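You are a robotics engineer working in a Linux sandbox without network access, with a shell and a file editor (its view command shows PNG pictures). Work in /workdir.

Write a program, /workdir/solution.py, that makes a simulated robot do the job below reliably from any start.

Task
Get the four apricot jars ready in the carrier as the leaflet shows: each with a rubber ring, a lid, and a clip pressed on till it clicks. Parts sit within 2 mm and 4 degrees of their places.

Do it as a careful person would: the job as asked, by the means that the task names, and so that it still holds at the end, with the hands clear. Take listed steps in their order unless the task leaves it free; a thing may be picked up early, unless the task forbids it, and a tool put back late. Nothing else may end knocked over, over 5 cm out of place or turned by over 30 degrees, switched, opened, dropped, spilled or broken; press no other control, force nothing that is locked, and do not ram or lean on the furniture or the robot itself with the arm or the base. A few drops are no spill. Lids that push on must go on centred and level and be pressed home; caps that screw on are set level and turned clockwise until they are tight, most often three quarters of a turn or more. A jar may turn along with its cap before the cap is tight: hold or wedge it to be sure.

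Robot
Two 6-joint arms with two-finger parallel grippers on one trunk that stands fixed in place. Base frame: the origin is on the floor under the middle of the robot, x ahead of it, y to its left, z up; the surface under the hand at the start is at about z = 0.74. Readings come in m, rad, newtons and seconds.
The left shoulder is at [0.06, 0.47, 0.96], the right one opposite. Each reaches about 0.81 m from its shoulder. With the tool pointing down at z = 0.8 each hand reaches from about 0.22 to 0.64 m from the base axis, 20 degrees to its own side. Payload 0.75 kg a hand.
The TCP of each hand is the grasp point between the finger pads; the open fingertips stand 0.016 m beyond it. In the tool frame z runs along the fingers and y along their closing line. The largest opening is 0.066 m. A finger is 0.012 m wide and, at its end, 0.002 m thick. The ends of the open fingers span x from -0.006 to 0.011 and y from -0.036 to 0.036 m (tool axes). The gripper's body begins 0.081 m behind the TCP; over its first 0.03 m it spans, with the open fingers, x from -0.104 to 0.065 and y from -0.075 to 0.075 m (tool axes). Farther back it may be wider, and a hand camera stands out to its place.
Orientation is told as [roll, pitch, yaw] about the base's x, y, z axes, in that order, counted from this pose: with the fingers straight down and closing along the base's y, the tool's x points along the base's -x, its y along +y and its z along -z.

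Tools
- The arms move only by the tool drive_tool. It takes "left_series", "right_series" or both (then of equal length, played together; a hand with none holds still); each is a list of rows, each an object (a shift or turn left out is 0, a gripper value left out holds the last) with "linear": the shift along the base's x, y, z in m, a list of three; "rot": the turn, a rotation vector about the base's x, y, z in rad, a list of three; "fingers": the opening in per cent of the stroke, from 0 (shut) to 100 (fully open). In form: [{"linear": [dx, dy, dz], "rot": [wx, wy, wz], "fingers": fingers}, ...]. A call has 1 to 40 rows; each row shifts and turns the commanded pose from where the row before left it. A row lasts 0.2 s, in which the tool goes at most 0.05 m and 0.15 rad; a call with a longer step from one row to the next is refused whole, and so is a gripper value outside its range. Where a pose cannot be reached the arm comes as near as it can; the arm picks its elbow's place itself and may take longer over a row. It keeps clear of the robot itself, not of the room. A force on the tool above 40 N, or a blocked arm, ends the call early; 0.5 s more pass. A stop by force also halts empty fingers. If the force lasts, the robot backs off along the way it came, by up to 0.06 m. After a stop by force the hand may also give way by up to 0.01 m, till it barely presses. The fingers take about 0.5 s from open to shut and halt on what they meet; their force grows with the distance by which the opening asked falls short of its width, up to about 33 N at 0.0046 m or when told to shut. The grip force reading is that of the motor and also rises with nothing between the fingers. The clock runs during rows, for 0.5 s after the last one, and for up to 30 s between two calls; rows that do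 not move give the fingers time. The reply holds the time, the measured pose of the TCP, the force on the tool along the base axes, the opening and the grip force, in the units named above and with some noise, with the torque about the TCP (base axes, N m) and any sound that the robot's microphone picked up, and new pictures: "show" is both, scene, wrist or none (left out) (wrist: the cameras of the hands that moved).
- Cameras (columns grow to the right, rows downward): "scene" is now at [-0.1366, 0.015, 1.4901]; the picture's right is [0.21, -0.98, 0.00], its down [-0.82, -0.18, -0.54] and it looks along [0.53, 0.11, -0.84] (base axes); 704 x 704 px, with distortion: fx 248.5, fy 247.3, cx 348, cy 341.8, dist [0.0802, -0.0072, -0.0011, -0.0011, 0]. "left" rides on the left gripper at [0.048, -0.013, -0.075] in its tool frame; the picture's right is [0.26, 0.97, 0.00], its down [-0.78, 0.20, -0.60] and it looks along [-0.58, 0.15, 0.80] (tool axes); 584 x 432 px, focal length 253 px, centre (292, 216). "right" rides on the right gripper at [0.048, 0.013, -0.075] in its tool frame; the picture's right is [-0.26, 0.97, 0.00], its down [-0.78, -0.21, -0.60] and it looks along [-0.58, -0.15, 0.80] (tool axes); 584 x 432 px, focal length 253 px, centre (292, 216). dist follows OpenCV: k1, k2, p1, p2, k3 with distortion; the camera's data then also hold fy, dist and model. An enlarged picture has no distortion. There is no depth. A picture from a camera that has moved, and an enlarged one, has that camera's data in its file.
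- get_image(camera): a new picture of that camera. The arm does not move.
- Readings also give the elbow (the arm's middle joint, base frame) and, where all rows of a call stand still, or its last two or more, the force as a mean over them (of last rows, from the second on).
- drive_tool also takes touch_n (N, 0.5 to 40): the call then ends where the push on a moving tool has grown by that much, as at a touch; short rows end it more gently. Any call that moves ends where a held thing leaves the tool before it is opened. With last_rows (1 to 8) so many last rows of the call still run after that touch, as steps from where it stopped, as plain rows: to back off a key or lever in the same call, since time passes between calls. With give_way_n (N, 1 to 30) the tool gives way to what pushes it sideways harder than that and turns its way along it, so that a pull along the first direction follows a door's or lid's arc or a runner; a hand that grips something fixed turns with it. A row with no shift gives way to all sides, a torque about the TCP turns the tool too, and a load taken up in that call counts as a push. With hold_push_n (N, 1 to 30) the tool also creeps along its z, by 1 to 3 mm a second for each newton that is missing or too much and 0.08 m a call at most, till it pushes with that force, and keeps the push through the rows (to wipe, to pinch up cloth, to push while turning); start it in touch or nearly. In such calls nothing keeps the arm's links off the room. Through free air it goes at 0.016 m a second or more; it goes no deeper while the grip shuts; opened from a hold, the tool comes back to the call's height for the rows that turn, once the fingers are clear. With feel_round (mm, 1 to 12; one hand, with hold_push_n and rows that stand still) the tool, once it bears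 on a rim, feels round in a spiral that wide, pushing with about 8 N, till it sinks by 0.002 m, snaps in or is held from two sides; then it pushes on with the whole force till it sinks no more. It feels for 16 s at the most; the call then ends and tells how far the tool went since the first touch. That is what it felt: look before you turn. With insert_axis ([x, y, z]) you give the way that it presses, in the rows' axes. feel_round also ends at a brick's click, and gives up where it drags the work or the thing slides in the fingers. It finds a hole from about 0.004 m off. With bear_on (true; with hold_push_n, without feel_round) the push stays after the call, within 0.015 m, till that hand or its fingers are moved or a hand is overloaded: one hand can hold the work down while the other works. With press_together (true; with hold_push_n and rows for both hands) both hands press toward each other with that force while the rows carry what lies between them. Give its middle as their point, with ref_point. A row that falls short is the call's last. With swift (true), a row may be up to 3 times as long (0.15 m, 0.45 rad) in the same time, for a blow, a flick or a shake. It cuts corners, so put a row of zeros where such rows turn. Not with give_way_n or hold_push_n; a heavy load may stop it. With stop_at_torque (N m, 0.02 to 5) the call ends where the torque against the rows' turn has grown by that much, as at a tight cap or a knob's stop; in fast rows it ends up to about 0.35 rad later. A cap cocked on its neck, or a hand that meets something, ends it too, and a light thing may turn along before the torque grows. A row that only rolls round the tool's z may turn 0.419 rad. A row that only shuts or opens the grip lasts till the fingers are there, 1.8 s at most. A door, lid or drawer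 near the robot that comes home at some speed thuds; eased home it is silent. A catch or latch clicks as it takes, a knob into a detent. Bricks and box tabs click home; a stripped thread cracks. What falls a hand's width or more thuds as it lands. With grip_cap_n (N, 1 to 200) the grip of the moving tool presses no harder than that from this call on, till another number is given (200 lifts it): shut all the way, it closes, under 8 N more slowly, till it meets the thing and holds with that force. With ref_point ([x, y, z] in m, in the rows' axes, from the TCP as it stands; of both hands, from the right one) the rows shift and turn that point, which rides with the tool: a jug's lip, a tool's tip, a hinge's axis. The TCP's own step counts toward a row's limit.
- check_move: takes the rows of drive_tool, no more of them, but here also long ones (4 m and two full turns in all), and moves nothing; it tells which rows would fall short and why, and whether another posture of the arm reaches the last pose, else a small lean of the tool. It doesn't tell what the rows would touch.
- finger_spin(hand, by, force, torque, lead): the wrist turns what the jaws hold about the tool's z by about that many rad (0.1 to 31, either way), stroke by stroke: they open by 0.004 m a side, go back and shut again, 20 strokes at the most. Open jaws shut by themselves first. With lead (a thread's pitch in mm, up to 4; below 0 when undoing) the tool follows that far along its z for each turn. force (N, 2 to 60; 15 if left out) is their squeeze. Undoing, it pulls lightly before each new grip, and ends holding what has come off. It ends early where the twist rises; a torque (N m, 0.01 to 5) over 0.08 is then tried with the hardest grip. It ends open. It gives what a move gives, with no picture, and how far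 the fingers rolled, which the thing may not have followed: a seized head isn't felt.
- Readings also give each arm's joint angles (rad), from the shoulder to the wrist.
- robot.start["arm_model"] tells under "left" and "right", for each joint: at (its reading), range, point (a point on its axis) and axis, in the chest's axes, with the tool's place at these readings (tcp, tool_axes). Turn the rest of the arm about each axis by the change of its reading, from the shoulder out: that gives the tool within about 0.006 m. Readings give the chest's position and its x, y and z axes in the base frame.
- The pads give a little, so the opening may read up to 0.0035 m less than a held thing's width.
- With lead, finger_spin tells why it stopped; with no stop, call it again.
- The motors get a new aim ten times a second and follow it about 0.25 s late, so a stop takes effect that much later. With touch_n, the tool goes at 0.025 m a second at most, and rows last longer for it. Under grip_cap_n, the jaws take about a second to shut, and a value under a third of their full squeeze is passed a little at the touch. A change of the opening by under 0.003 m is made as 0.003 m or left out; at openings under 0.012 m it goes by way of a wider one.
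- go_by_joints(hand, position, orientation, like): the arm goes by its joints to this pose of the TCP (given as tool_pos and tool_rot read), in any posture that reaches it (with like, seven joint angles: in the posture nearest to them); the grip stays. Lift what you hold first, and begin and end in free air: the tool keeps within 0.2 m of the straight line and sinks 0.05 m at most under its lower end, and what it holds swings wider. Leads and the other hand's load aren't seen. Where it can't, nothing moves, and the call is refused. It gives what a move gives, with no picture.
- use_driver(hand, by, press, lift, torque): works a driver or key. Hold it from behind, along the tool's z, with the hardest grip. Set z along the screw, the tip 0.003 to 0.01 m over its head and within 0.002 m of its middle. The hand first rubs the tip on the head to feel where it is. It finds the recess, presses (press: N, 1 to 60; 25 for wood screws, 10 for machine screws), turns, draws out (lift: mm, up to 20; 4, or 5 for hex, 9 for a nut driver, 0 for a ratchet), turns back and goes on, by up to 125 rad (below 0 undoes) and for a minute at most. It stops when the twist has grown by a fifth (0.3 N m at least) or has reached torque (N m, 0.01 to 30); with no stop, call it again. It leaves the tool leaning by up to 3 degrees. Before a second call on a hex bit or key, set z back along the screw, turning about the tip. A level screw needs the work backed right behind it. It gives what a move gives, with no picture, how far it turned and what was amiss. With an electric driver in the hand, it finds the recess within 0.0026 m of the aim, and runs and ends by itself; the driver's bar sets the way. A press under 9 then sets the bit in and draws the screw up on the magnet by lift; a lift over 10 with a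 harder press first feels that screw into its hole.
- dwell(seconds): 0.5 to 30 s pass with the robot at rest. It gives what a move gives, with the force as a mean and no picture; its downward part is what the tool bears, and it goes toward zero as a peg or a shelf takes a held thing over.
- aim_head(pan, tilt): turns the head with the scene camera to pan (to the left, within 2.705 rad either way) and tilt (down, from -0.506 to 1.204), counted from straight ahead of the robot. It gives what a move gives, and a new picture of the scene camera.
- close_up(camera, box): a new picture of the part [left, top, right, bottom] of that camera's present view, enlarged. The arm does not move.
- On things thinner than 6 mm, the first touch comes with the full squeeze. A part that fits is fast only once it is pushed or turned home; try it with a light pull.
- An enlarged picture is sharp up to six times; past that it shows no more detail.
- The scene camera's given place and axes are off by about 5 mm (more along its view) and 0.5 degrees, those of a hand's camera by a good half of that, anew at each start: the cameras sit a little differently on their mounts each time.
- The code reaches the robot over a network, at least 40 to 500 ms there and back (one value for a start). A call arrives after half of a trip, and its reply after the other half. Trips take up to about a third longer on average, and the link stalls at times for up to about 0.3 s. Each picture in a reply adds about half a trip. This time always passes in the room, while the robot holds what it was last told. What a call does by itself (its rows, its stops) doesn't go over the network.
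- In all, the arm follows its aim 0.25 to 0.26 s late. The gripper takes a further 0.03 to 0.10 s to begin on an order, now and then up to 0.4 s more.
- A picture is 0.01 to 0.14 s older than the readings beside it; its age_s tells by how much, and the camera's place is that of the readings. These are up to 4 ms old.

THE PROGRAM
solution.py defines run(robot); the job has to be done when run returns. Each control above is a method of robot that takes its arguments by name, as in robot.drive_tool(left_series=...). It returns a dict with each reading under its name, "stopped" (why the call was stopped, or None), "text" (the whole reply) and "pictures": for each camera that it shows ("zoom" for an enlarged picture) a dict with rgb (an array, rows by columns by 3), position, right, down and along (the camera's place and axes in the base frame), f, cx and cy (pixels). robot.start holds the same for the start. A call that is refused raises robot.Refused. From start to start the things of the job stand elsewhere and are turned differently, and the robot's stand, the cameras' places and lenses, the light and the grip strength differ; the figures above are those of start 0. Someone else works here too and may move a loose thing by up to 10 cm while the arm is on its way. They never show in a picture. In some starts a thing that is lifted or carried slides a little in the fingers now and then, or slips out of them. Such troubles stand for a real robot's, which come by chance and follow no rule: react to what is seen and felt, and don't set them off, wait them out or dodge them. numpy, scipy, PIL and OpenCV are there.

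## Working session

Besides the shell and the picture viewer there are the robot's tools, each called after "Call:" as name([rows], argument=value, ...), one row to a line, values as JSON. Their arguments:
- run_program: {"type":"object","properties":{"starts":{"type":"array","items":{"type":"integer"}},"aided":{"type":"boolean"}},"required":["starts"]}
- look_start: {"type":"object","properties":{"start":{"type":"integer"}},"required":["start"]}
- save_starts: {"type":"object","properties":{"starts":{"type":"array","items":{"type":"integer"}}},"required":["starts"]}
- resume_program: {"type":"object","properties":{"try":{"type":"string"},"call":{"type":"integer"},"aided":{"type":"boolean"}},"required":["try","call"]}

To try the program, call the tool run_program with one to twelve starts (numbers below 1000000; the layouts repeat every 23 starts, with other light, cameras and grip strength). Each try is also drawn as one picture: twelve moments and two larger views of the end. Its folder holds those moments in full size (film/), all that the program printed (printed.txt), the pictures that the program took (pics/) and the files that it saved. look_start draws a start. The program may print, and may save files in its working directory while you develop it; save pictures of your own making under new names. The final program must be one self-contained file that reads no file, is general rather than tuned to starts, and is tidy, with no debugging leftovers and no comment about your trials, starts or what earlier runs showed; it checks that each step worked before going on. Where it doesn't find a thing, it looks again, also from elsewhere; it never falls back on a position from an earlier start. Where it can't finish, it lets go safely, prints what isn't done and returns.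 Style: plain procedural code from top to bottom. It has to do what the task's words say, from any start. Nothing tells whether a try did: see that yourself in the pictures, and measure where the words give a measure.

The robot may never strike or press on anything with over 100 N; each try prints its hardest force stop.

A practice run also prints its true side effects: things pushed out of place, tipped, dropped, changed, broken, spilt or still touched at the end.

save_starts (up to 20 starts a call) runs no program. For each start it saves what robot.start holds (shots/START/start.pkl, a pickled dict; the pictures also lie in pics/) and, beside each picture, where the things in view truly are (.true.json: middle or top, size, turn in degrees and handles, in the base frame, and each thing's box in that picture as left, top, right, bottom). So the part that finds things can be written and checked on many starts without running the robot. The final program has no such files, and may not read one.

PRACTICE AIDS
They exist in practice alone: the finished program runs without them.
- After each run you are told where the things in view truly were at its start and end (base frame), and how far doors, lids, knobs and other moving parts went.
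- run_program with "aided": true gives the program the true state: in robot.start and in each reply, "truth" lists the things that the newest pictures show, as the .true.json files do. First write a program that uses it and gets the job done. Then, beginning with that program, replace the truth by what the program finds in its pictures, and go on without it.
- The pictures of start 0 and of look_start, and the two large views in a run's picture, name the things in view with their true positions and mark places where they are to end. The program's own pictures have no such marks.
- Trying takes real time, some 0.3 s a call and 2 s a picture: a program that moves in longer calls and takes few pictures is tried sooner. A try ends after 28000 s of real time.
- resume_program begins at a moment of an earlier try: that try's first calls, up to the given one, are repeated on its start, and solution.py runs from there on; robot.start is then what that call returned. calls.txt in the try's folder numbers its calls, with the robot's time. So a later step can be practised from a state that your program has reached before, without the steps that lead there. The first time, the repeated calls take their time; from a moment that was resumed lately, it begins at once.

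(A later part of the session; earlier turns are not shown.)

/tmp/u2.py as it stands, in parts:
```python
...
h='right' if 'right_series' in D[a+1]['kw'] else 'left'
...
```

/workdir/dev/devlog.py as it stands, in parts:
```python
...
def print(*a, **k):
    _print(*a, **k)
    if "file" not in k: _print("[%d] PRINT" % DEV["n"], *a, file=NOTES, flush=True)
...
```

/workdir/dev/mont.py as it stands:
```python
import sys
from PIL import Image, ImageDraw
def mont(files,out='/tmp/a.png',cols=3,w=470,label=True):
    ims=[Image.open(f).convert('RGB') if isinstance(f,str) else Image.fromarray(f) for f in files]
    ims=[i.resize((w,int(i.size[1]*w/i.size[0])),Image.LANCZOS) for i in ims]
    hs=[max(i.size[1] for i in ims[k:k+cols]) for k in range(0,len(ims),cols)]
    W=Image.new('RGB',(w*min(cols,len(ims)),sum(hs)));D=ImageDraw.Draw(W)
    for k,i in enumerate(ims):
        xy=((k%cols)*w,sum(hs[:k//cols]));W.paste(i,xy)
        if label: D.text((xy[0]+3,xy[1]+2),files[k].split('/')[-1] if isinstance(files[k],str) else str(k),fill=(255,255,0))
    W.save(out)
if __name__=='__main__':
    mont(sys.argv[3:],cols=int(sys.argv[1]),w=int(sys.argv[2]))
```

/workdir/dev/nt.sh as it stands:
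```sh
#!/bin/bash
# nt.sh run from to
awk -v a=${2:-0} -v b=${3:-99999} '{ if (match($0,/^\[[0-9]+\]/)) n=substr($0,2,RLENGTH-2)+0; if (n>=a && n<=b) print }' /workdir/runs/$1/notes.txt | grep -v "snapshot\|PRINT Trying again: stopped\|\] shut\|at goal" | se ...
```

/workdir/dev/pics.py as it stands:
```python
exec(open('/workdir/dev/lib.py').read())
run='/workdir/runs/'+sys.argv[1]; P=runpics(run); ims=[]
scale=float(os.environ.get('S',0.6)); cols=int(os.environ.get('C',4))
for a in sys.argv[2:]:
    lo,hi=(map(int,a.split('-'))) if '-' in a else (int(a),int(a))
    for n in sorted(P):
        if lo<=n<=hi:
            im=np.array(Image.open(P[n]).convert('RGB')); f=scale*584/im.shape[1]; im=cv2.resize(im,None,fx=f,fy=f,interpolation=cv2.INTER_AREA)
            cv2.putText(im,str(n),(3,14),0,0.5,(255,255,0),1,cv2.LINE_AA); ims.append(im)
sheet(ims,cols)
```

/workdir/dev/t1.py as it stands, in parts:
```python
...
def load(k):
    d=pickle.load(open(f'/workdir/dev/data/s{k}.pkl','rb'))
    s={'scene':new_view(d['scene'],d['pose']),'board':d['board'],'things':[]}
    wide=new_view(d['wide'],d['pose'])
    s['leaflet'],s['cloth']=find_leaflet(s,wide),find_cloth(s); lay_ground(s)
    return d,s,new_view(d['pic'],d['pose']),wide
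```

```bash
cd /workdir; cat /tmp/u2.py; cat > dev/calls.py <<'E'
import sys, pickle, numpy as np
exec(open('/workdir/dev/lib.py').read())
np.set_printoptions(precision=3, suppress=True, linewidth=200)
L = pickle.load(open('/workdir/runs/%s/log.pkl' % sys.argv[1], 'rb'))
a, b = int(sys.argv[2]), int(sys.argv[3])
for d in L:
    if a <= d['n'] <= b:
        kw = d['kw']; h = 'left' if 'left_series' in kw or kw.get('hand') == 'left' or kw.get('camera') == 'left' else 'right'
        if d['call'] not in ('drive_tool', 'go_by_joints'):
            print(d['n'], d['call'], kw.get('camera', '')); continue
        rows = kw.get(h + '_series', [])
        fing = [round(r['fingers']) for r in rows if 'fingers' in r]
        print(d['n'], h[0], len(rows), fing or '', 'pos', np.array(d[h + '_tool_pos']), 'q', d['q'][h], 'aim-q', np.round((d['aim'][h] - d['q'][h]) * 1000).astype(int), 'F', np.round(d[h + '_wrist_force']).astype(int), 'op %.1f' % (1000 * d[h + '_opening']), 'STOP' if d['stopped'] else '', d.get('heard') or '')
E
python3 dev/calls.py 031_start21 76 99
```

```text
exec(open('/workdir/dev/lib.py').read())
run=sys.argv[1]
L=pickle.load(open(run+'/log.pkl','rb')); D={d['n']:d for d in L}
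a,b=int(sys.argv[2]),int(sys.argv[3])
np.set_printoptions(precision=1,suppress=True,linewidth=200,formatter={'float':lambda x:'%6.1f'%x})
h='right' if 'right_series' in D[a+1]['kw'] else 'left'
print(np.array2string(D[a]['q'][h],precision=2,formatter={'float':lambda x:'%.2f'%x}))
for n in range(a+1,b+1):
    d,p=D[n],D[n-1]
    if d['call']!='drive_tool': print(n,d['call']); continue
    rows=d['kw'][h+'_series']
    print(n,len(rows),'daim',1000*(d['aim'][h]-p['aim'][h]),'dq',1000*(d['q'][h]-p['q'][h]),'dtcp',1000*(links(h,d['q'][h])[1][:3,3]-links(h,p['q'][h])[1][:3,3]), 'q-aim',1000*(d['q'][h]-d['aim'][h])[:3])
76 close_up right
77 r 40 [100] pos [0.496 0.125 0.868] q [ 0.981  1.047  0.759 -0.36   0.452 -2.702] aim-q [ -1 -10 -52  15  17 -15] F [-5 -8  2] op 66.1  
78 r 2  pos [0.497 0.126 0.871] q [ 0.98   1.048  0.751 -0.365  0.45  -2.695] aim-q [ -1 -11 -43  20  19 -22] F [1 4 0] op 66.1  
79 r 4  pos [0.497 0.128 0.864] q [ 0.981  1.066  0.733 -0.358  0.456 -2.698] aim-q [ -1 -15 -24   6   1 -12] F [-2  0  0] op 66.1  
80 close_up right
81 r 3  pos [0.498 0.129 0.86 ] q [ 0.981  1.08   0.717 -0.356  0.459 -2.709] aim-q [ -1 -27 -11   3  -1  -2] F [ 3  5 -1] op 66.1  
82 r 7  pos [0.498 0.129 0.864] q [ 0.981  1.079  0.71  -0.349  0.468 -2.71 ] aim-q [ -1 -28  -3  -5 -10   1] F [-3 -6  0] op 66.1  
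83 r 7  pos [0.497 0.129 0.813] q [ 0.981  1.161  0.721 -0.433  0.372 -2.625] aim-q [ -1 -27 -10  11   1  -9] F [ 5  8 -1] op 66.1  
84 r 5  pos [0.498 0.128 0.812] q [ 0.981  1.166  0.709 -0.417  0.391 -2.639] aim-q [ -1 -32   2  -2 -16   3] F [-2 -4  0] op 66.1  
85 r 5  pos [0.497 0.129 0.816] q [ 0.981  1.155  0.723 -0.419  0.375 -2.635] aim-q [ -1 -24  -9  -3  -4   1] F [-2 -5  0] op 66.1  
86 r 6  pos [0.497 0.129 0.816] q [ 0.981  1.154  0.728 -0.429  0.37  -2.63 ] aim-q [ -1 -21 -15   6   2  -2] F [ 1  3 -2] op 66.1  
87 r 2 [0] pos [0.497 0.129 0.816] q [ 0.981  1.153  0.728 -0.426  0.372 -2.634] aim-q [ -1 -21 -14   3   0   2] F [2 3 0] op 57.0  
88 r 5  pos [0.496 0.126 0.816] q [ 0.982  1.144  0.735 -0.417  0.394 -2.642] aim-q [ -2 -52 -18  13  -5 -17] F [ 2  1 -5] op 57.0  
89 r 14  pos [0.523 0.01  0.827] q [ 0.931  0.937  1.039 -0.756  0.668 -1.998] aim-q [ -96 -121  121 -332  246  551] F [-6 -8  0] op 57.0 STOP 
90 r 2 [0] pos [0.523 0.011 0.827] q [ 0.93   0.938  1.035 -0.75   0.666 -2.002] aim-q [ 0 -1  3 -6  3  4] F [-5 -7  0] op 57.0  
91 r 8  pos [0.527 0.018 0.881] q [ 0.931  0.877  0.976 -0.675  0.731 -2.098] aim-q [ -2 -33  24 -15  -4  12] F [ 0 -1 -4] op 57.0  
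92 r 6  pos [0.499 0.138 0.852] q [ 0.98   1.128  0.667 -0.332  0.421 -2.723] aim-q [  0 -43  47 -66 -22  62] F [-2 -3 -2] op 57.0  
93 r 5  pos [0.499 0.137 0.847] q [ 0.98   1.126  0.687 -0.344  0.404 -2.709] aim-q [  0 -43  30 -57  -9  51] F [ 0  1 -4] op 57.0  
94 r 5  pos [0.5   0.139 0.837] q [ 0.98   1.159  0.66  -0.351  0.392 -2.702] aim-q [  1 -42  55 -78 -24  75] F [ 0 -1 -2] op 57.0  
95 r 4  pos [0.504 0.143 0.854] q [ 0.975  1.16   0.613 -0.304  0.412 -2.745] aim-q [  5 -34  51 -55 -29  52] F [ -7 -12   0] op 57.0  
96 r 2 [100] pos [0.505 0.145 0.858] q [ 0.975  1.161  0.604 -0.297  0.403 -2.749] aim-q [  4 -35  60 -62 -21  56] F [-6 -8  2] op 66.1  
97 r 6  pos [0.509 0.151 0.896] q [ 0.971  1.157  0.501 -0.222  0.475 -2.824] aim-q [  3 -64  96 -56 -38  54] F [ 5 11 -2] op 66.1  
98 r 6  pos [0.513 0.157 0.941] q [ 0.966  1.192  0.302 -0.143  0.592 -2.896] aim-q [  4 -89 158 -67 -68  58] F [ 0  0 -3] op 66.1  
99 r 32  pos [ 0.262 -0.527  1.111] q [-0.225 -0.553  1.914 -0.051  1.664  0.093] aim-q [ -63  -66  143   35 -141  -67] F [0 0 0] op 66.1  
```

```bash
cd /workdir; python3 dev/calls.py 031_start1 154 183; S=0.6 C=4 python3 dev/pics.py 031_start1 154-183
```

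```text
154 close_up left
155 l 23 [100] pos [0.647 0.353 0.876] q [-0.382  0.79   1.096  0.679  1.072 -1.496] aim-q [  3  -9 -25   2   2   4] F [-6  3  0] op 66.1  
156 l 3  pos [0.648 0.352 0.87 ] q [-0.382  0.8    1.101  0.686  1.058 -1.508] aim-q [  4  -6 -26   0   3   4] F [-5  3  0] op 66.1  
157 close_up left
158 l 3  pos [0.649 0.353 0.865] q [-0.379  0.808  1.1    0.682  1.051 -1.506] aim-q [  3 -12 -27   3  10   2] F [-3  2 -2] op 66.1  
159 l 5  pos [0.649 0.353 0.865] q [-0.38   0.813  1.091  0.682  1.059 -1.504] aim-q [  3 -17 -21   3   4   0] F [ 1  0 -1] op 66.1  
160 l 5  pos [0.65  0.354 0.863] q [-0.377  0.819  1.084  0.679  1.061 -1.503] aim-q [  0 -25 -13   6   2  -2] F [ 1 -1 -1] op 66.1  
161 l 5  pos [0.649 0.354 0.865] q [-0.377  0.814  1.091  0.681  1.058 -1.506] aim-q [ -1 -23 -18   5   4   0] F [ 2 -2 -1] op 66.1  
162 l 5  pos [0.649 0.354 0.867] q [-0.378  0.809  1.095  0.684  1.059 -1.51 ] aim-q [  0 -20 -20   3   3   3] F [2 0 0] op 66.1  
163 l 7  pos [0.65  0.352 0.82 ] q [-0.38   0.88   1.124  0.726  0.977 -1.6  ] aim-q [  1 -12 -20   4   4   9] F [ 5 -1  0] op 66.1  
164 l 5  pos [0.648 0.353 0.818] q [-0.381  0.88   1.133  0.73   0.974 -1.599] aim-q [  1 -10 -30   0   7  11] F [2 0 0] op 66.1  
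165 l 5  pos [0.649 0.353 0.817] q [-0.381  0.887  1.121  0.726  0.981 -1.587] aim-q [  2 -14 -21   3   1   2] F [-4  2 -2] op 66.1  
166 l 2 [0] pos [0.649 0.352 0.817] q [-0.381  0.886  1.121  0.726  0.979 -1.587] aim-q [  2 -14 -21   3   3   2] F [-2  1  0] op 57.4  
167 l 5  pos [0.649 0.353 0.833] q [-0.381  0.863  1.112  0.712  1.005 -1.555] aim-q [  1 -23 -24   9   2  -1] F [-4  1 -5] op 57.4  
168 l 21  pos [ 0.501 -0.072  0.884] q [-0.852  0.932  0.824 -0.202  0.696  0.239] aim-q [ -1 -34  26  -8 -18  11] F [ 7 -6  5] op 49.6  
169 l 6  pos [ 0.501 -0.072  0.884] q [-0.851  0.916  0.866 -0.215  0.649  0.253] aim-q [ -1 -11  -4   1   8   5] F [ 6 -6  7] op 49.6  
170 close_up left
171 l 2 [0] pos [ 0.5   -0.072  0.884] q [-0.853  0.915  0.867 -0.209  0.648  0.251] aim-q [  0 -10  -5  -5   9   7] F [ 6 -5  7] op 49.6  
172 l 5  pos [ 0.5   -0.071  0.889] q [-0.853  0.913  0.846 -0.195  0.689  0.236] aim-q [  0 -33 -17  -8  -4   9] F [ 3 -2 -4] op 49.6  
173 l 23  pos [ 0.518 -0.005  0.878] q [-0.764  0.838  0.969 -0.185  0.785  0.201] aim-q [ 1054 -1438  1062   183   755  -204] F [-8  7 -4] op 49.6 STOP 
174 l 6  pos [ 0.523 -0.006  0.906] q [-0.759  0.823  0.908 -0.185  0.848  0.192] aim-q [ -4 -28   6   3  -5   4] F [-2  1 -5] op 49.6  
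175 l 21  pos [0.552 0.101 0.899] q [-0.604  0.722  1.066 -0.148  0.952  0.152] aim-q [  893 -1325   968   149   587  -156] F [-6  3 -4] op 49.6 STOP 
176 l 19  pos [0.267 0.527 1.1  ] q [ 0.265 -0.597  1.985  0.005  1.556 -0.017] aim-q [ 23  -6  49  -4 -17  13] F [ 2  0 -2] op 49.6  
177 l 0  pos [0.267 0.527 1.1  ] q [ 0.266 -0.597  1.985  0.004  1.556 -0.016] aim-q [ 23  -6  49  -3 -17  12] F [ 1  1 -2] op 49.6  
178 l 3  pos [0.26  0.529 1.079] q [ 0.291 -0.596  2.05  -0.003  1.539  0.003] aim-q [  1  -6 -11   2  -4  -5] F [ 2 -1 -1] op 49.6  
179 close_up scene
180 close_up scene
181 close_up scene
182 l 17 [100] pos [0.706 0.307 0.851] q [-0.124  0.874  1.093 -0.77   0.627 -1.553] aim-q [  0 -14 -19  -7  -4   5] F [-5  1  0] op 65.5  crash, thud
183 close_up left
```

View /tmp/a.png

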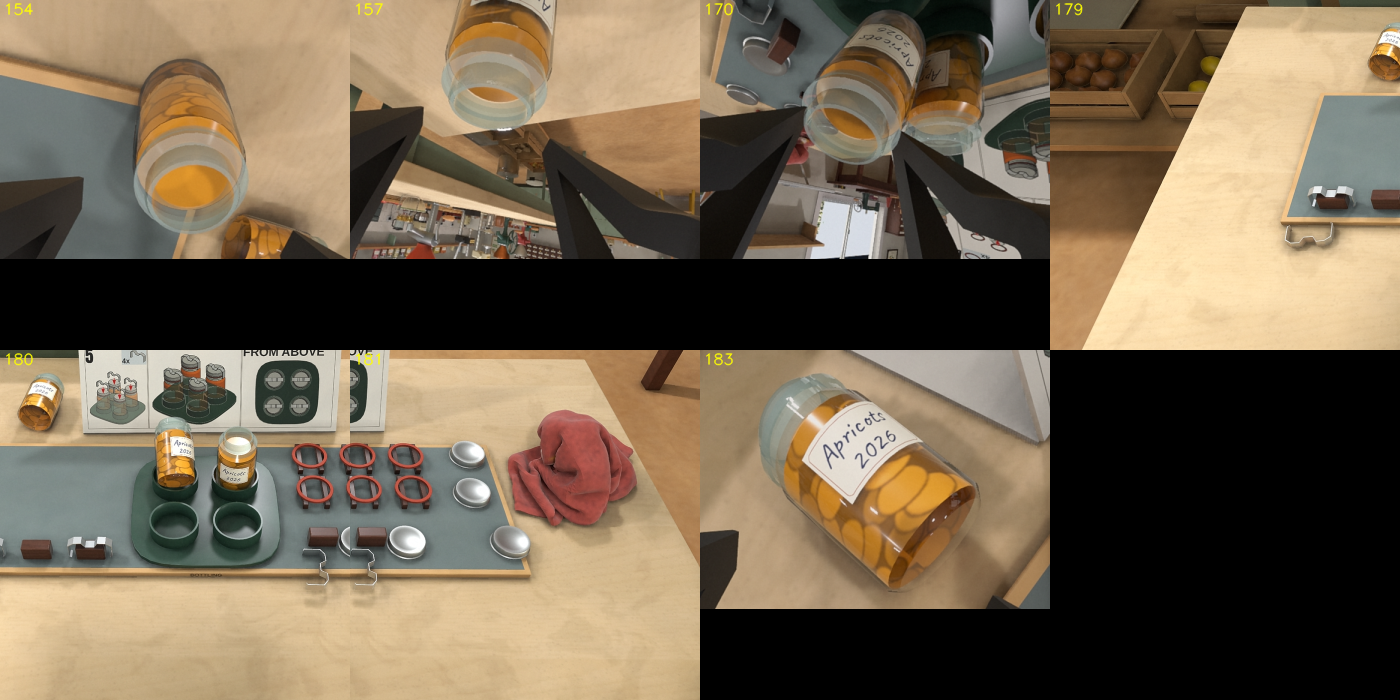

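```bash
cd /workdir; ls runs/031_start1 runs/031_start1/film; sed -n 165,178p runs/031_start1/calls.txt | cut -c1-250
```

```text
runs/031_start1:
calls.txt
film
film.png
log.pkl
notes.txt
pics
printed.txt
shots.pkl
solution.py
state_119.pkl
state_148.pkl
state_238.pkl
state_71.pkl
views.pkl

runs/031_start1/film:
00_0s.png
01_69s.png
02_127s.png
03_205s.png
04_323s.png
05_512s.png
06_710s.png
07_930s.png
08_1151s.png
09_1421s.png
10_1749s.png
11_2043s.png
165 315.6 s drive_tool
166 316.7 s drive_tool
167 318.3 s drive_tool
168 323.4 s drive_tool
169 325.2 s drive_tool
170 325.3 s close_up
171 326.3 s drive_tool
172 327.9 s drive_tool
173 329.4 s drive_tool
174 331.6 s drive_tool
175 333.1 s drive_tool
176 337.7 s drive_tool
177 338.4 s go_by_joints
178 339.6 s drive_tool
```

```bash
cd /workdir; python3 dev/calls.py 031_start21 100 114 | cut -c1-170; dev/nt.sh 031_start20 72 330 | head -60
```

```text
100 r 0  pos [ 0.261 -0.528  1.111] q [-0.225 -0.567  1.925 -0.061  1.651  0.108] aim-q [ -63  -52  132   45 -128  -82] F [ 2 -1  3] op 66.1  
101 r 3  pos [ 0.257 -0.532  1.079] q [-0.291 -0.618  2.065 -0.016  1.522  0.021] aim-q [-1 -5 -5  4 -3  1] F [1 1 2] op 66.1  
102 close_up scene
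103 close_up scene
104 close_up scene
105 r 25 [100] pos [0.475 0.095 0.882] q [ 0.94   0.876  0.986 -0.024  0.468  2.112] aim-q [  0 -23 -15  -8   5   7] F [3 4 0] op 66.1  
106 close_up right
107 r 18 [100] pos [0.448 0.052 0.859] q [ 0.934  1.111  0.424 -0.007  1.326 -0.084] aim-q [  1 -33   2   0  -8   0] F [-4 -4  0] op 66.1  
108 r 12  pos [0.447 0.051 0.848] q [ 0.935  1.121  0.44  -0.009  1.31  -0.087] aim-q [  1 -32 -14   4  -1   0] F [-1 -1 -3] op 66.1  
109 close_up right
110 r 13  pos [0.447 0.054 0.853] q [ 0.935  1.117  0.433 -0.003  1.309 -0.089] aim-q [  2 -26 -11   1   5   1] F [5 6 0] op 66.1  
111 r 5  pos [0.446 0.054 0.854] q [ 0.937  1.131  0.399 -0.003  1.334 -0.089] aim-q [  1 -37  19   2 -17   0] F [3 4 0] op 66.1  
112 r 5  pos [0.445 0.053 0.846] q [ 0.937  1.118  0.451 -0.003  1.302 -0.089] aim-q [  0 -27 -29   2  11  -1] F [ 8 10 -2] op 66.1  
113 r 5  pos [0.444 0.053 0.849] q [ 0.937  1.118  0.44  -0.002  1.317 -0.089] aim-q [  0 -24 -21   2   0  -2] F [-2 -4 -3] op 66.1  
114 r 5  pos [0.444 0.053 0.841] q [ 0.937  1.131  0.441  0.     1.305 -0.094] aim-q [  0 -35 -27   1  13   2] F [ 9 12 -2] op 66.1  
[75] see jar 0.80 moved (-1.2 0.3 -0.6) err (-0.7 0.4 -1.0) tilt 0/0 
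[75] PLAN jar 0 @-16,200,48 t0 left 12 21 tilt 15 cost 3.1 @-180,72,40 t0
[79] see jar 0.80 moved (0.4 -0.3 0.4) err (-0.3 0.1 -0.6) tilt 0/0 
[86] hold jar 0.63 (-0.7 0.6 -0.6 -1.4 -2.7 0.4) err (-0.8 -0.3 -0.8) tilt 0/0 
[101] see jar 0.73 moved (-0.2 -0.3 -0.8) err (-0.1 -0.6 -1.0) tilt 0/0 
[101] PLAN jar 0 @-180,71,39 t0 right 13 1 tilt 30 cost 0.1 seat
[104] see jar 0.68 moved (-0.1 0.2 0.4) err (-0.2 -0.4 -0.6) tilt 0/0 
[112] hold jar 0.57 (1.0 0.3 0.4 4.0 -1.4 -2.3) err (-0.3 -0.4 -1.1) tilt 0/0 
[120] landed 5 (-0.1 -0.5 1.1)
[125] see jar 0.79 moved (-0.8 0.8 -0.6) err (0.2 -0.2 -0.6) tilt 0/0 
[125] base jar 0.85 164 (-0.1 -0.1 -0.3) err (0.1 -0.3 -0.3) tilt 0/0 
[125] board (0.0 -0.0 -0.0 0.7 -1.7 0.1) 
[125] SEAT jar 0 (-0.9 0.7 0.0) angle 0.0 jar (-0.9 0.7) TRUE (-1.0 1.0 0.0) tilt 0 yaw -60 jar (-1.0 1.0 0.0) tilt 0 yaw -60
[131] see jar 0.82 moved (-0.2 -0.2 -0.0) err (-0.1 -0.2 -0.5) tilt 0/0 
[131] PLAN jar 1 @75,200,48 t0 left 8 13 tilt 45 cost 0.6 seat
[134] see jar 0.70 moved (-0.1 0.3 0.1) err (-0.2 0.1 -0.4) tilt 0/0 
[145] hold jar 0.52 (-0.7 1.5 0.2 -11.0 -3.2 -11.0) err (-0.7 -0.1 -0.6) tilt 1/0 
[158] landed 6 (-0.5 -0.5 -0.3)
[163] see jar 0.79 moved (0.2 1.2 -0.9) err (0.2 0.2 -0.9) tilt 0/0 
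[163] base jar 0.80 156 (-0.0 0.1 -0.6) err (0.1 0.4 -0.6) tilt 0/0 
[163] board (-0.2 0.1 -0.2 0.7 -1.0 -0.2) 
[163] SEAT jar 1 (0.2 1.3 0.0) angle 0.0 jar (0.2 1.3) TRUE (-0.0 1.0 0.0) tilt 0 yaw -165 jar (-0.0 1.0 0.0) tilt 0 yaw -165
[176] landed 5 (0.1 0.3 0.1)
[178] base jar 0.59 86 (1.4 -0.0 -0.5) err (0.2 -0.1 -0.5) tilt 0/0 
[181] recentred (0.9 0.1 0.0) (0.2 0.3 0.0)
[186] see jar 0.81 moved (0.9 0.1 -0.6) err (-0.4 -0.2 -0.6) tilt 0/0 
[186] base jar 0.85 165 (-0.0 0.1 -0.5) err (-0.4 -0.1 -0.5) tilt 0/0 
[186] board (-0.1 0.0 -0.0 0.9 -0.9 -0.3) 
[186] SEAT jar 1 (0.7 -0.1 0.0) angle 0.0 jar (0.7 -0.1) TRUE (1.0 0.0 0.0) tilt 0 yaw -165 jar (1.0 0.0 0.0) tilt 0 yaw -165
[192] see jar 0.82 moved (-0.6 -0.1 -0.1) err (0.1 0.1 -0.9) tilt 0/0 
[192] PLAN jar 2 @-26,370,48 t0 left 14 5 tilt 45 cost 0.7 seat
[195] see jar 0.54 moved (-0.3 -0.6 -0.2) err (-0.2 -0.5 -1.1) tilt 0/0 
[202] hold jar 0.57 (2.5 0.6 2.5 -0.9 -7.6 0.9) err (-0.2 0.1 -4.0) tilt 1/0 
[208] landed 5 (0.7 0.1 0.7)
[213] NOT LANDED (0.9 -1.9 9.6) F [-8. 10. -3.] open 56.9
[213] PRINT Trying again: the jar does not go into its place
[216] STOPPED stopped in row 2 (left hand): F 40 N 
[219] STOPPED stopped in row 3 (left hand): F 40 N 
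[222] STOPPED stopped in row 3 (left hand): F 40 N 
[225] STOPPED stopped in row 3 (left hand): F 40 N 
[228] STOPPED stopped in row 3 (left hand): F 40 N 
[230] STOPPED stopped in row 3 (left hand): F 40 N 
[233] STOPPED stopped in row 3 (left hand): F 40 N 
[236] STOPPED stopped in row 3 (left hand): F 40 N 
[239] STOPPED stopped in row 3 (left hand): F 40 N 
[242] STOPPED stopped in row 3 (left hand): F 40 N 
[245] STOPPED stopped in row 6 (left hand): F 40 N 
[260] gone jar @-26,370,49 t0 0.11784478497281266
[260] found jar @-14,408,23 t99 0.8
[262] see jar 0.82 moved (-0.8 0.2 -0.4) err (-0.4 0.2 -1.1) tilt 0/0 
[262] PLAN jar 2 @64,344,48 t0 left 14 4 tilt 45 cost 0.7 seat
[265] see jar 0.56 moved (-0.0 -0.5 0.0) err (-0.4 -0.3 -1.0) tilt 0/0 
[271] landed 5 (-0.3 0.7 -1.1)
[280] hold jar 0.49 (-0.0 0.7 -0.3 10.6 19.9 -10.6) err (0.6 -0.7 -1.6) tilt 2/0 
[294] NOT LANDED (-1.9 1.7 -10.5) F [ 12. -15. -11.] open 56.5
[294] PRINT Trying again: the jar does not go into its place
[297] STOPPED stopped in row 3 (left hand): F 40 N 
[297] PRINT GAVE UP jar 2
[297] PRINT calls 297 pictures 70 real 638 s cpu 39 s rss 236 MB
```

```bash
cd /workdir; python3 dev/calls.py 031_start20 196 219 | cut -c1-170; python3 dev/calls.py 031_start20 278 297 | cut -c1-170; python3 dev/calls.py 031_start21 115 123 | cut -c1-170; S=0.6 C=4 python3 dev/pics.py 031_start20 202 258-260 280
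```

```text
196 l 3  pos [0.507 0.294 0.863] q [-0.627  0.738  1.276  0.651  1.482 -2.136] aim-q [  4 -11 -13   5  -1   3] F [0 0 0] op 66.1  
197 l 7  pos [0.507 0.295 0.81 ] q [-0.627  0.83   1.294  0.658  1.396 -2.203] aim-q [  3 -11 -15   4   3   0] F [-4  4  1] op 66.1  
198 l 2 [0] pos [0.507 0.295 0.81 ] q [-0.627  0.83   1.293  0.658  1.398 -2.203] aim-q [  4 -12 -14   4   2   0] F [ 0  0 -1] op 56.9  
199 l 5  pos [0.507 0.295 0.824] q [-0.627  0.808  1.288  0.656  1.426 -2.185] aim-q [  3 -24 -13  11   0   4] F [-1  0 -4] op 56.9  
200 l 27  pos [ 0.502 -0.112  0.881] q [-0.885  1.038  0.689 -0.234  0.6    0.239] aim-q [  2 -32  -7  -9 -10  12] F [-7  9 -4] op 56.9  
201 l 5  pos [ 0.501 -0.112  0.866] q [-0.885  1.056  0.699 -0.248  0.584  0.258] aim-q [  1 -41  -6  -1 -11   2] F [ 0  0 -4] op 56.9  
202 close_up left
203 l 4  pos [ 0.502 -0.113  0.874] q [-0.885  1.054  0.674 -0.237  0.612  0.25 ] aim-q [ -1 -37  -3  -3 -12  -1] F [-1  2 -4] op 56.9  
204 l 6  pos [ 0.5   -0.111  0.867] q [-0.886  1.054  0.689 -0.236  0.611  0.246] aim-q [ -1 -39 -14  -4 -10   1] F [ 2  0 -5] op 56.9  
205 l 7  pos [ 0.498 -0.113  0.867] q [-0.89   1.054  0.691 -0.239  0.606  0.251] aim-q [  2 -40 -17  -1  -5  -4] F [ 5 -7 -5] op 56.9  
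206 l 7  pos [ 0.498 -0.113  0.871] q [-0.889  1.052  0.682 -0.236  0.614  0.241] aim-q [  2 -39 -10  -3 -11   3] F [ 4 -6 -4] op 56.9  
207 l 6  pos [ 0.497 -0.114  0.87 ] q [-0.89   1.052  0.686 -0.244  0.609  0.251] aim-q [  3 -40 -12   5  -7  -5] F [ 4 -6 -4] op 56.9  
208 l 7  pos [ 0.499 -0.112  0.871] q [-0.888  1.051  0.684 -0.23   0.613  0.239] aim-q [  2 -39 -10  -6 -10   5] F [-3  4 -5] op 56.9  
209 l 5  pos [ 0.5   -0.113  0.85 ] q [-0.888  1.079  0.701 -0.25   0.563  0.258] aim-q [  2 -36  -8   0 -10   3] F [ 1  0 -3] op 56.9  
210 l 6  pos [ 0.498 -0.111  0.844] q [-0.889  1.08   0.719 -0.25   0.552  0.262] aim-q [  3 -35 -24   1   1  -1] F [-2  1 -5] op 56.9  
211 l 7  pos [ 0.498 -0.111  0.845] q [-0.889  1.079  0.717 -0.251  0.557  0.264] aim-q [  3 -34 -26   2  -1  -3] F [ 0 -2 -6] op 56.9  
212 l 7  pos [ 0.499 -0.112  0.845] q [-0.889  1.081  0.712 -0.248  0.556  0.262] aim-q [  3 -35 -24   0   2  -3] F [-1  2 -4] op 56.9  
213 l 4  pos [ 0.5   -0.113  0.849] q [-0.888  1.08   0.705 -0.255  0.555  0.265] aim-q [  2 -23 -17   4  -8  -2] F [-8 10 -3] op 56.9  
214 l 2 [0] pos [ 0.5   -0.113  0.849] q [-0.888  1.08   0.704 -0.255  0.556  0.265] aim-q [  2 -23 -16   4  -9  -2] F [-7  8 -3] op 56.9  
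215 l 6  pos [ 0.499 -0.111  0.853] q [-0.888  1.079  0.683 -0.237  0.603  0.246] aim-q [  3 -62 -16  -4  -1   1] F [ 15 -18  -8] op 56.9  
216 l 21  pos [ 0.496 -0.107  0.853] q [-0.886  1.058  0.719 -0.246  0.601  0.258] aim-q [ 817 -273  513 -523  890 1956] F [-8 10 -2] op 56.5 STOP 
217 l 2 [0] pos [ 0.497 -0.108  0.85 ] q [-0.886  1.065  0.716 -0.246  0.597  0.258] aim-q [ 0 -7  4  0  4  0] F [-1  0 -1] op 56.5  
218 l 7  pos [ 0.5   -0.111  0.872] q [-0.885  1.06   0.658 -0.227  0.642  0.234] aim-q [  2 -61  17  -8   3   9] F [ 5 -7 -8] op 56.5  
219 l 21  pos [ 0.492 -0.102  0.846] q [-0.886  1.061  0.714 -0.23   0.649  0.239] aim-q [ 817 -280  522 -542  844 1979] F [-1  2 -2] op 56.5 STOP 
278 l 25  pos [ 0.499 -0.112  0.88 ] q [-0.886  1.03   0.705 -0.248  0.6    0.253] aim-q [ -2 -27 -22   2  -4  -2] F [ 2 -3 -3] op 56.5  
279 l 4  pos [ 0.5   -0.112  0.864] q [-0.887  1.056  0.698 -0.246  0.592  0.257] aim-q [ -2 -42  -7  -1 -13  -2] F [-2  2 -5] op 56.5  
280 close_up left
281 l 4  pos [ 0.496 -0.11   0.845] q [-0.893  1.058  0.763 -0.244  0.52   0.269] aim-q [ -1 -71 -11   6  -1 -12] F [  9 -12 -11] op 56.7  
282 l 6  pos [ 0.495 -0.109  0.844] q [-0.894  1.052  0.776 -0.237  0.516  0.262] aim-q [  0 -68 -22   3   5  -8] F [ 18 -21 -10] op 56.7  
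283 l 7  pos [ 0.495 -0.109  0.848] q [-0.892  1.049  0.768 -0.246  0.531  0.265] aim-q [ -1 -69 -15  12  -5 -13] F [ 3 -5 -9] op 56.7  
284 l 7  pos [ 0.496 -0.11   0.851] q [-0.894  1.048  0.759 -0.23   0.536  0.248] aim-q [  0 -71  -6  -1 -12   2] F [ 4 -4 -9] op 56.7  
285 l 6  pos [ 0.496 -0.109  0.85 ] q [-0.893  1.046  0.77  -0.236  0.524  0.258] aim-q [  0 -73 -13   4  -3  -5] F [ 5 -6 -9] op 56.7  
286 l 7  pos [ 0.496 -0.108  0.849] q [-0.892  1.045  0.771 -0.229  0.529  0.253] aim-q [ -1 -75 -14  -3  -7   0] F [  8 -10 -10] op 56.7  
287 l 7  pos [ 0.497 -0.108  0.85 ] q [-0.892  1.044  0.771 -0.229  0.531  0.251] aim-q [ -1 -77 -14  -5  -9   4] F [  7 -10 -10] op 56.7  
288 l 7  pos [ 0.496 -0.108  0.849] q [-0.892  1.042  0.781 -0.234  0.517  0.255] aim-q [ -1 -79 -25  -3   4   2] F [ 12 -14 -11] op 56.7  
289 l 7  pos [ 0.497 -0.11   0.855] q [-0.893  1.04   0.768 -0.237  0.527  0.26 ] aim-q [ -1 -80 -15   0  -2  -2] F [  9 -11 -11] op 56.7  
290 l 7  pos [ 0.497 -0.11   0.859] q [-0.893  1.038  0.759 -0.234  0.536  0.258] aim-q [ -1 -80  -5  -3 -11   0] F [ 14 -17  -9] op 56.7  
291 l 6  pos [ 0.498 -0.11   0.858] q [-0.893  1.036  0.764 -0.227  0.531  0.248] aim-q [ -1 -78  -6 -10  -9  10] F [  8  -9 -10] op 56.7  
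292 l 6  pos [ 0.495 -0.109  0.853] q [-0.893  1.035  0.78  -0.241  0.525  0.264] aim-q [ -1 -77 -20   1  -5  -3] F [  8  -9 -10] op 56.5  
293 l 7  pos [ 0.496 -0.11   0.856] q [-0.893  1.034  0.777 -0.241  0.521  0.262] aim-q [ -1 -76 -20   2   0  -3] F [ 12 -13 -11] op 56.5  
294 l 7  pos [ 0.496 -0.11   0.858] q [-0.893  1.032  0.773 -0.237  0.527  0.26 ] aim-q [ -1 -74 -19   0  -4  -3] F [ 12 -15 -11] op 56.5  
295 l 2 [0] pos [ 0.497 -0.11   0.859] q [-0.893  1.031  0.773 -0.237  0.525  0.26 ] aim-q [ -1 -73 -19   0  -2  -3] F [ 14 -16  -9] op 56.5  
296 l 4  pos [ 0.496 -0.109  0.863] q [-0.893  1.029  0.756 -0.223  0.559  0.246] aim-q [ -1 -84 -12  -5  -4   2] F [ 12 -14 -12] op 56.5  
297 l 20  pos [ 0.491 -0.102  0.846] q [-0.89   1.028  0.796 -0.229  0.562  0.25 ] aim-q [ 819 -211  337 -733  617 1621] F [-7  8 -2] op 56.5 STOP 
115 r 6  pos [0.446 0.055 0.857] q [ 0.937  1.127  0.398 -0.     1.333 -0.094] aim-q [  1 -33  13   1 -11   3] F [4 5 0] op 66.1  
116 r 5  pos [0.446 0.054 0.849] q [ 0.937  1.135  0.407 -0.     1.326 -0.094] aim-q [  0 -42   8   0  -7   4] F [ 6  9 -1] op 66.1  
117 r 5  pos [0.446 0.055 0.864] q [ 0.937  1.114  0.403 -0.002  1.337 -0.094] aim-q [  1 -24  15   2 -19   5] F [-7 -9  0] op 66.1  
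118 r 5  pos [0.445 0.054 0.854] q [ 0.937  1.113  0.436  0.003  1.313 -0.094] aim-q [  0 -20 -14  -3   2   6] F [-2 -3 -1] op 66.1  
119 r 5  pos [0.445 0.053 0.846] q [ 0.937  1.119  0.45  -0.005  1.302 -0.086] aim-q [  0 -22 -32   4  15  -2] F [5 6 0] op 66.1  
120 r 5  pos [0.444 0.052 0.84 ] q [ 0.937  1.135  0.433 -0.     1.316 -0.093] aim-q [  0 -36 -18   1   5   3] F [ 8 12 -2] op 66.1  
121 r 6  pos [0.445 0.053 0.851] q [ 0.936  1.122  0.426 -0.     1.326 -0.093] aim-q [  1 -27 -15   1  -3   4] F [-3 -4 -1] op 66.1  
122 r 6  pos [0.445 0.054 0.852] q [ 0.937  1.123  0.423 -0.     1.319 -0.093] aim-q [  1 -26 -13   0   3   4] F [ 6  6 -1] op 66.1  
123 r 5  pos [0.444 0.053 0.846] q [ 0.937  1.122  0.443  0.002  1.309 -0.093] aim-q [  1 -25 -35  -2  14   5] F [ 1  1 -3] op 66.1  
```

View /tmp/a.png

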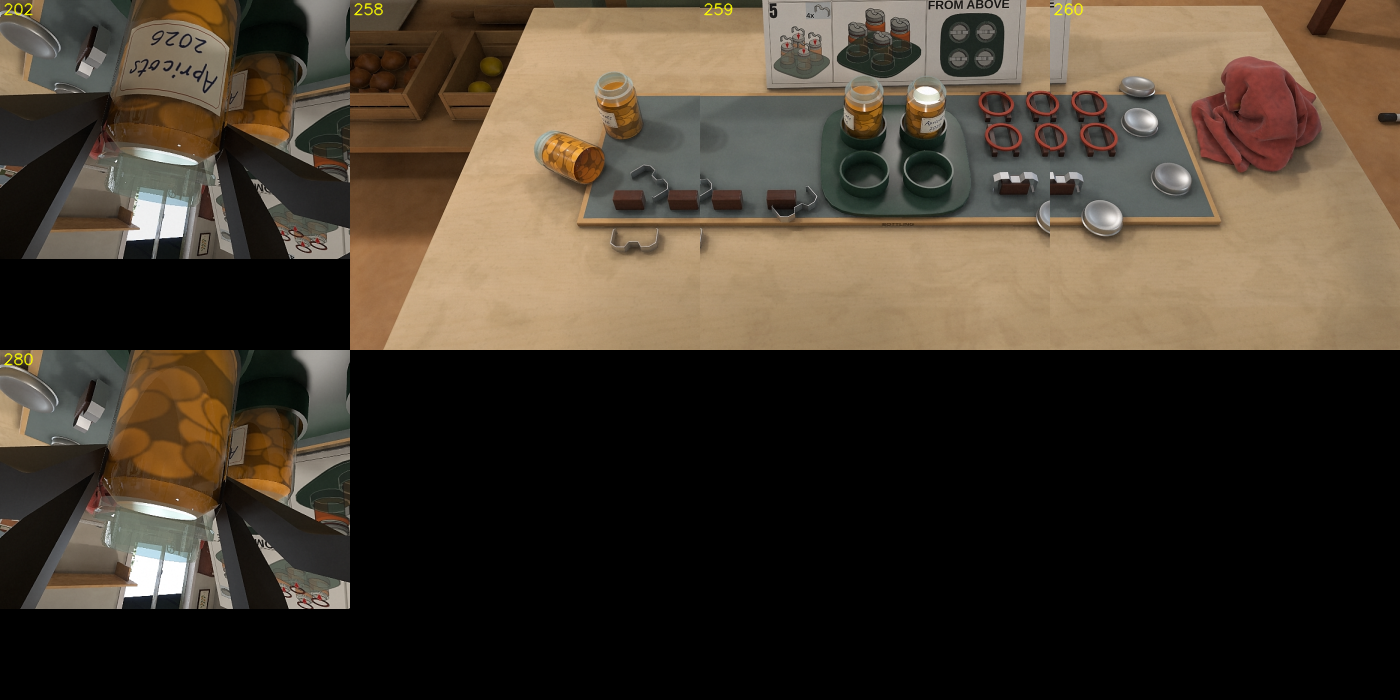

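```bash
cd /workdir; W=140 dev/nt.sh 031_start2 150 330 | grep -v "base jar\|board (" | head -40; echo; W=140 dev/nt.sh 031_start9 72 1200 | grep "PLAN\|PRINT\|STOP\|NOT\|TEXT\|BAD\|board moved" | head -90
```

```text
[152] hold jar 0.51 (-0.1 0.1 -1.0 -5.1 4.2 2.9) err (-0.3 -1.0 -0.6) tilt 0/1 
[165] see jar 0.76 moved (-0.8 -0.5 -0.3) err (0.2 -0.5 -0.3) tilt 0/0 
[165] SEAT jar 0 (-0.7 -0.4 0.0) angle 0.3 jar (-0.7 -0.4) TRUE (-1.0 0.0 0.0) tilt 0 yaw 136 jar (-1.0 0.0 0.0) tilt 0 yaw 136
[171] see jar 0.81 moved (-1.1 -0.1 0.4) err (-0.6 0.1 -0.2) tilt 0/0 
[171] PLAN jar 1 @74,290,49 t0 left 12 18 tilt 15 cost 0.1 seat
[174] see jar 0.78 moved (0.2 -0.1 0.0) err (-0.5 -0.0 -0.1) tilt 0/0 
[182] hold jar 0.58 (-0.1 -0.0 1.4 -1.7 -3.8 0.4) err (-0.2 -0.4 -0.4) tilt 0/0 
[191] see jar 0.73 moved (-1.4 0.9 -0.1) err (-0.4 -0.1 -0.1) tilt 0/0 
[191] SEAT jar 1 (-1.4 0.8 0.0) angle 0.0 jar (-1.4 0.8) TRUE (-1.0 1.0 0.0) tilt 0 yaw -30 jar (-1.0 1.0 0.0) tilt 0 yaw -30
[204] landed 5 (-0.0 0.2 -1.0)
[204] recentred (1.1 -1.0 0.0) (0.0 -0.2 0.0)
[209] see jar 0.71 moved (-1.0 0.2 -0.3) err (-0.0 0.4 -0.3) tilt 0/0 
[209] SEAT jar 1 (-1.0 0.1 0.0) angle 0.0 jar (-1.0 0.1) TRUE (-1.0 0.0 0.0) tilt 0 yaw -30 jar (-1.0 0.0 0.0) tilt 0 yaw -30
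[215] see jar 0.61 moved (0.3 -0.2 -0.2) err (0.2 -0.6 0.0) tilt 90/90 
[215] PLAN jar 2 @65,462,19 t90 left 61 6 tilt 38 cost 1.2 seat
[218] see jar 0.48 moved (-0.1 0.2 0.4) err (0.1 -0.4 0.4) tilt 90/90 
[227] hold jar 0.60 (0.2 0.1 0.3 -2.0 0.2 -2.5) err (-0.3 -0.2 -0.6) tilt 1/1 
[241] see jar 0.68 moved (-1.1 1.0 -0.4) err (-0.1 -0.0 -0.4) tilt 0/0 
[241] SEAT jar 2 (-1.1 1.1 0.0) angle 0.0 jar (-1.1 1.1) TRUE (-1.0 1.0 0.0) tilt 0 yaw -154 jar (-1.0 1.0 0.0) tilt 0 yaw -154
[250] recentred (1.1 -0.7 0.0) (0.4 0.1 0.0)
[255] see jar 0.64 moved (0.6 0.1 -1.4) err (1.2 -1.0 -1.4) tilt 1/0 
[255] SEAT jar 2 (0.7 0.4 0.0) angle 1.4 jar (0.7 0.4) TRUE (-1.0 1.0 0.0) tilt 0 yaw -154 jar (-1.0 1.0 0.0) tilt 0 yaw -154
[261] see jar 0.72 moved (2.5 0.9 -1.2) err (1.0 0.6 -0.7) tilt 90/90 
[261] PLAN jar 3 @233,270,18 t90 left 52 17 tilt 47 cost 7.2 @-215,1,20 t90
[264] see jar 0.54 moved (1.3 -0.5 -0.4) err (2.3 0.1 -1.1) tilt 90/90 
[271] STOPPED stopped in row 3 (left hand): F 40 N 
[286] gone jar @234,269,19 t90 0.4801008403361345
[286] found jar @242,269,20 t91 0.67
[288] see jar 0.72 moved (2.5 0.9 -0.8) err (1.3 -0.2 -0.3) tilt 90/90 
[288] PLAN jar 3 @244,270,19 t90 left 52 17 tilt 47 cost 7.8 @-215,1,20 t90
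[291] see jar 0.55 moved (2.6 0.2 -1.7) err (3.9 0.0 -2.0) tilt 90/90 
[297] landed 5 (-0.6 0.6 -1.5)
[304] STOPPED stopped in row 3 (left hand): F 40 N 
[321] see jar 0.82 moved (4.5 0.5 0.5) err (1.4 -0.4 -0.5) tilt 90/90 
[321] PLAN jar 3 @251,271,19 t90 left 59 16 tilt 58 cost 9.4 @-215,1,20 t90
[324] see jar 0.64 moved (0.2 0.1 0.6) err (1.6 -0.3 0.1) tilt 90/90 

[76] PLAN jar 0 @-8,376,49 t0 left 13 17 tilt 30 cost 0.1 seat
[139] PLAN jar 1 @-15,200,49 t0 left 10 6 tilt 15 cost 0.0 seat
[172] PLAN jar 2 @75,200,49 t0 left 10 16 tilt 15 cost 0.0 seat
[203] PLAN jar 3 @141,349,49 t0 left 12 0 tilt 15 cost 0.0 seat
[214] STOPPED stopped in row 7 (left hand): F 40 N 
[231] PLAN jar 3 @220,348,19 t90 left 58 18 tilt 38 cost 5.4 @-215,-56,20 t90
[243] STOPPED stopped in row 4 (left hand): F 40 N 
[260] PLAN jar 3 @225,353,18 t90 left 52 18 tilt 45 cost 6.0 @-215,-56,20 t90
[274] STOPPED stopped in row 3 (left hand): F 40 N 
[276] STOPPED stopped in row 6 (left hand): the held thing left the tool
[286] PLAN jar 3 @207,355,18 t90 left 51 18 tilt 30 cost 5.3 @-215,-56,20 t90
[296] STOPPED stopped in row 3 (left hand): F 40 N 
[311] board moved [-0.0026 -0.0003 -0.     -0.      0.      0.0077]
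[313] PLAN jar 3 @221,354,19 t90 left 58 18 tilt 38 cost 5.4 @-216,-54,20 t90
[324] STOPPED stopped in row 4 (left hand): F 40 N 
[341] PLAN jar 3 @234,362,19 t90 left 58 18 tilt 38 cost 5.6 @-216,-54,20 t90
[354] STOPPED stopped in row 5 (left hand): F 40 N 
[364] STOPPED stopped in row 4 (left hand): F 40 N 
[373] PLAN jar 3 @254,369,19 t90 left 52 18 tilt 45 cost 6.3 @-216,-54,20 t90
[386] STOPPED stopped in row 3 (left hand): F 40 N 
[403] PLAN jar 3 @260,369,19 t90 left 34 7 tilt 47 cost 7.4 @-216,-54,20 t90
[434] board moved [-0.0008 -0.0004 -0.      0.     -0.      0.0013]
[436] PLAN jar 3 @-214,-53,19 t90 left 40 6 tilt 45 cost 1.2 seat
[461] PLAN ring 0 @33,-239,11 t0 right 20 23 tilt 53 cost 1.4 seat
[495] PLAN ring 1 @34,-165,11 t0 right 2 17 tilt 28 cost 3.2 @-182,-124,-8 t0
[498] PRINT Trying again: the ring has moved
[505] PLAN ring 1 @34,-165,11 t1 right 2 17 tilt 28 cost 3.2 @-182,-124,-8 t0
[508] PRINT Trying again: the ring has moved
[515] PLAN ring 1 @33,-165,11 t1 right 2 23 tilt 28 cost 3.2 @-182,-124,-8 t0
[544] PLAN ring 1 @-182,-125,-8 t1 left 8 18 tilt 11 cost 0.2 seat
[592] PLAN ring 2 @105,-240,11 t0 right 14 0 tilt 37 cost 0.5 seat
[651] PLAN ring 3 @106,-165,11 t0 right 17 9 tilt 43 cost 4.1 @-217,-123,-8 t0
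[678] PLAN ring 3 @-216,-122,-8 t0 left 7 15 tilt 0 cost 0.2 seat
[705] PLAN lid 0 @-129,-265,2 t0 left 0 10 tilt 38 cost 1.1 seat
[738] PRINT Trying again: the lid is off centre
[744] PLAN lid 0 @46,-44,105 t0 left 6 14 tilt 30 cost 1.3 seat
[787] PRINT Trying again: the lid is off centre
[793] PLAN lid 0 @46,-43,105 t0 left 6 15 tilt 30 cost 1.3 seat
[823] PLAN lid 1 @-43,-329,5 t0 right 3 6 tilt 0 cost 3.6 @-182,-124,-4 t0
[851] PLAN lid 1 @-182,-125,-4 t0 left 4 21 tilt 12 cost 0.6 seat
[879] PLAN lid 2 @105,-330,5 t0 right 7 23 tilt 37 cost 0.9 seat
[913] PLAN lid 3 @33,-330,5 t0 right 4 21 tilt 12 cost 3.6 @-182,-124,-4 t0
[941] PLAN lid 3 @-182,-124,-4 t0 left 3 1 tilt 0 cost 0.6 seat
[972] PLAN clip 0 @-72,274,5 t90 left 14 1 tilt 45 cost 1.1 seat
[1018] NOT LANDED (0.9 -0.6 4.8) F [-4.  3.  8.] open 0.0
[1022] BAD SEAT clip 0 (3.7 0.6) 6.395839962026769 TRUE (-5.0 1.0 0.1) tilt 0 yaw 84
[1022] PRINT Trying again: the clip does not sit right
[1028] PLAN clip 0 @41,-44,104 t0 left 9 0 tilt 30 cost 3.8 seat
[1053] TEXT heard: snap
[1117] PLAN clip 1 @-133,-211,2 t90 left 8 0 tilt 46 cost 1.6 seat
[1165] NOT LANDED (1.9 -0.7 3.9) F [ 6. -4. 12.] open 0.0
[1185] NOT LANDED (1.2 -2.1 4.7) F [-10.   5.  14.] open 0.0
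[1189] BAD SEAT clip 1 (0.3 2.1) 5.464431042597075 TRUE ?
[1189] PRINT Trying again: the clip does not sit right
[1195] PLAN clip 1 @48,45,105 t0 left 12 1 tilt 15 cost 1.2 seat
```

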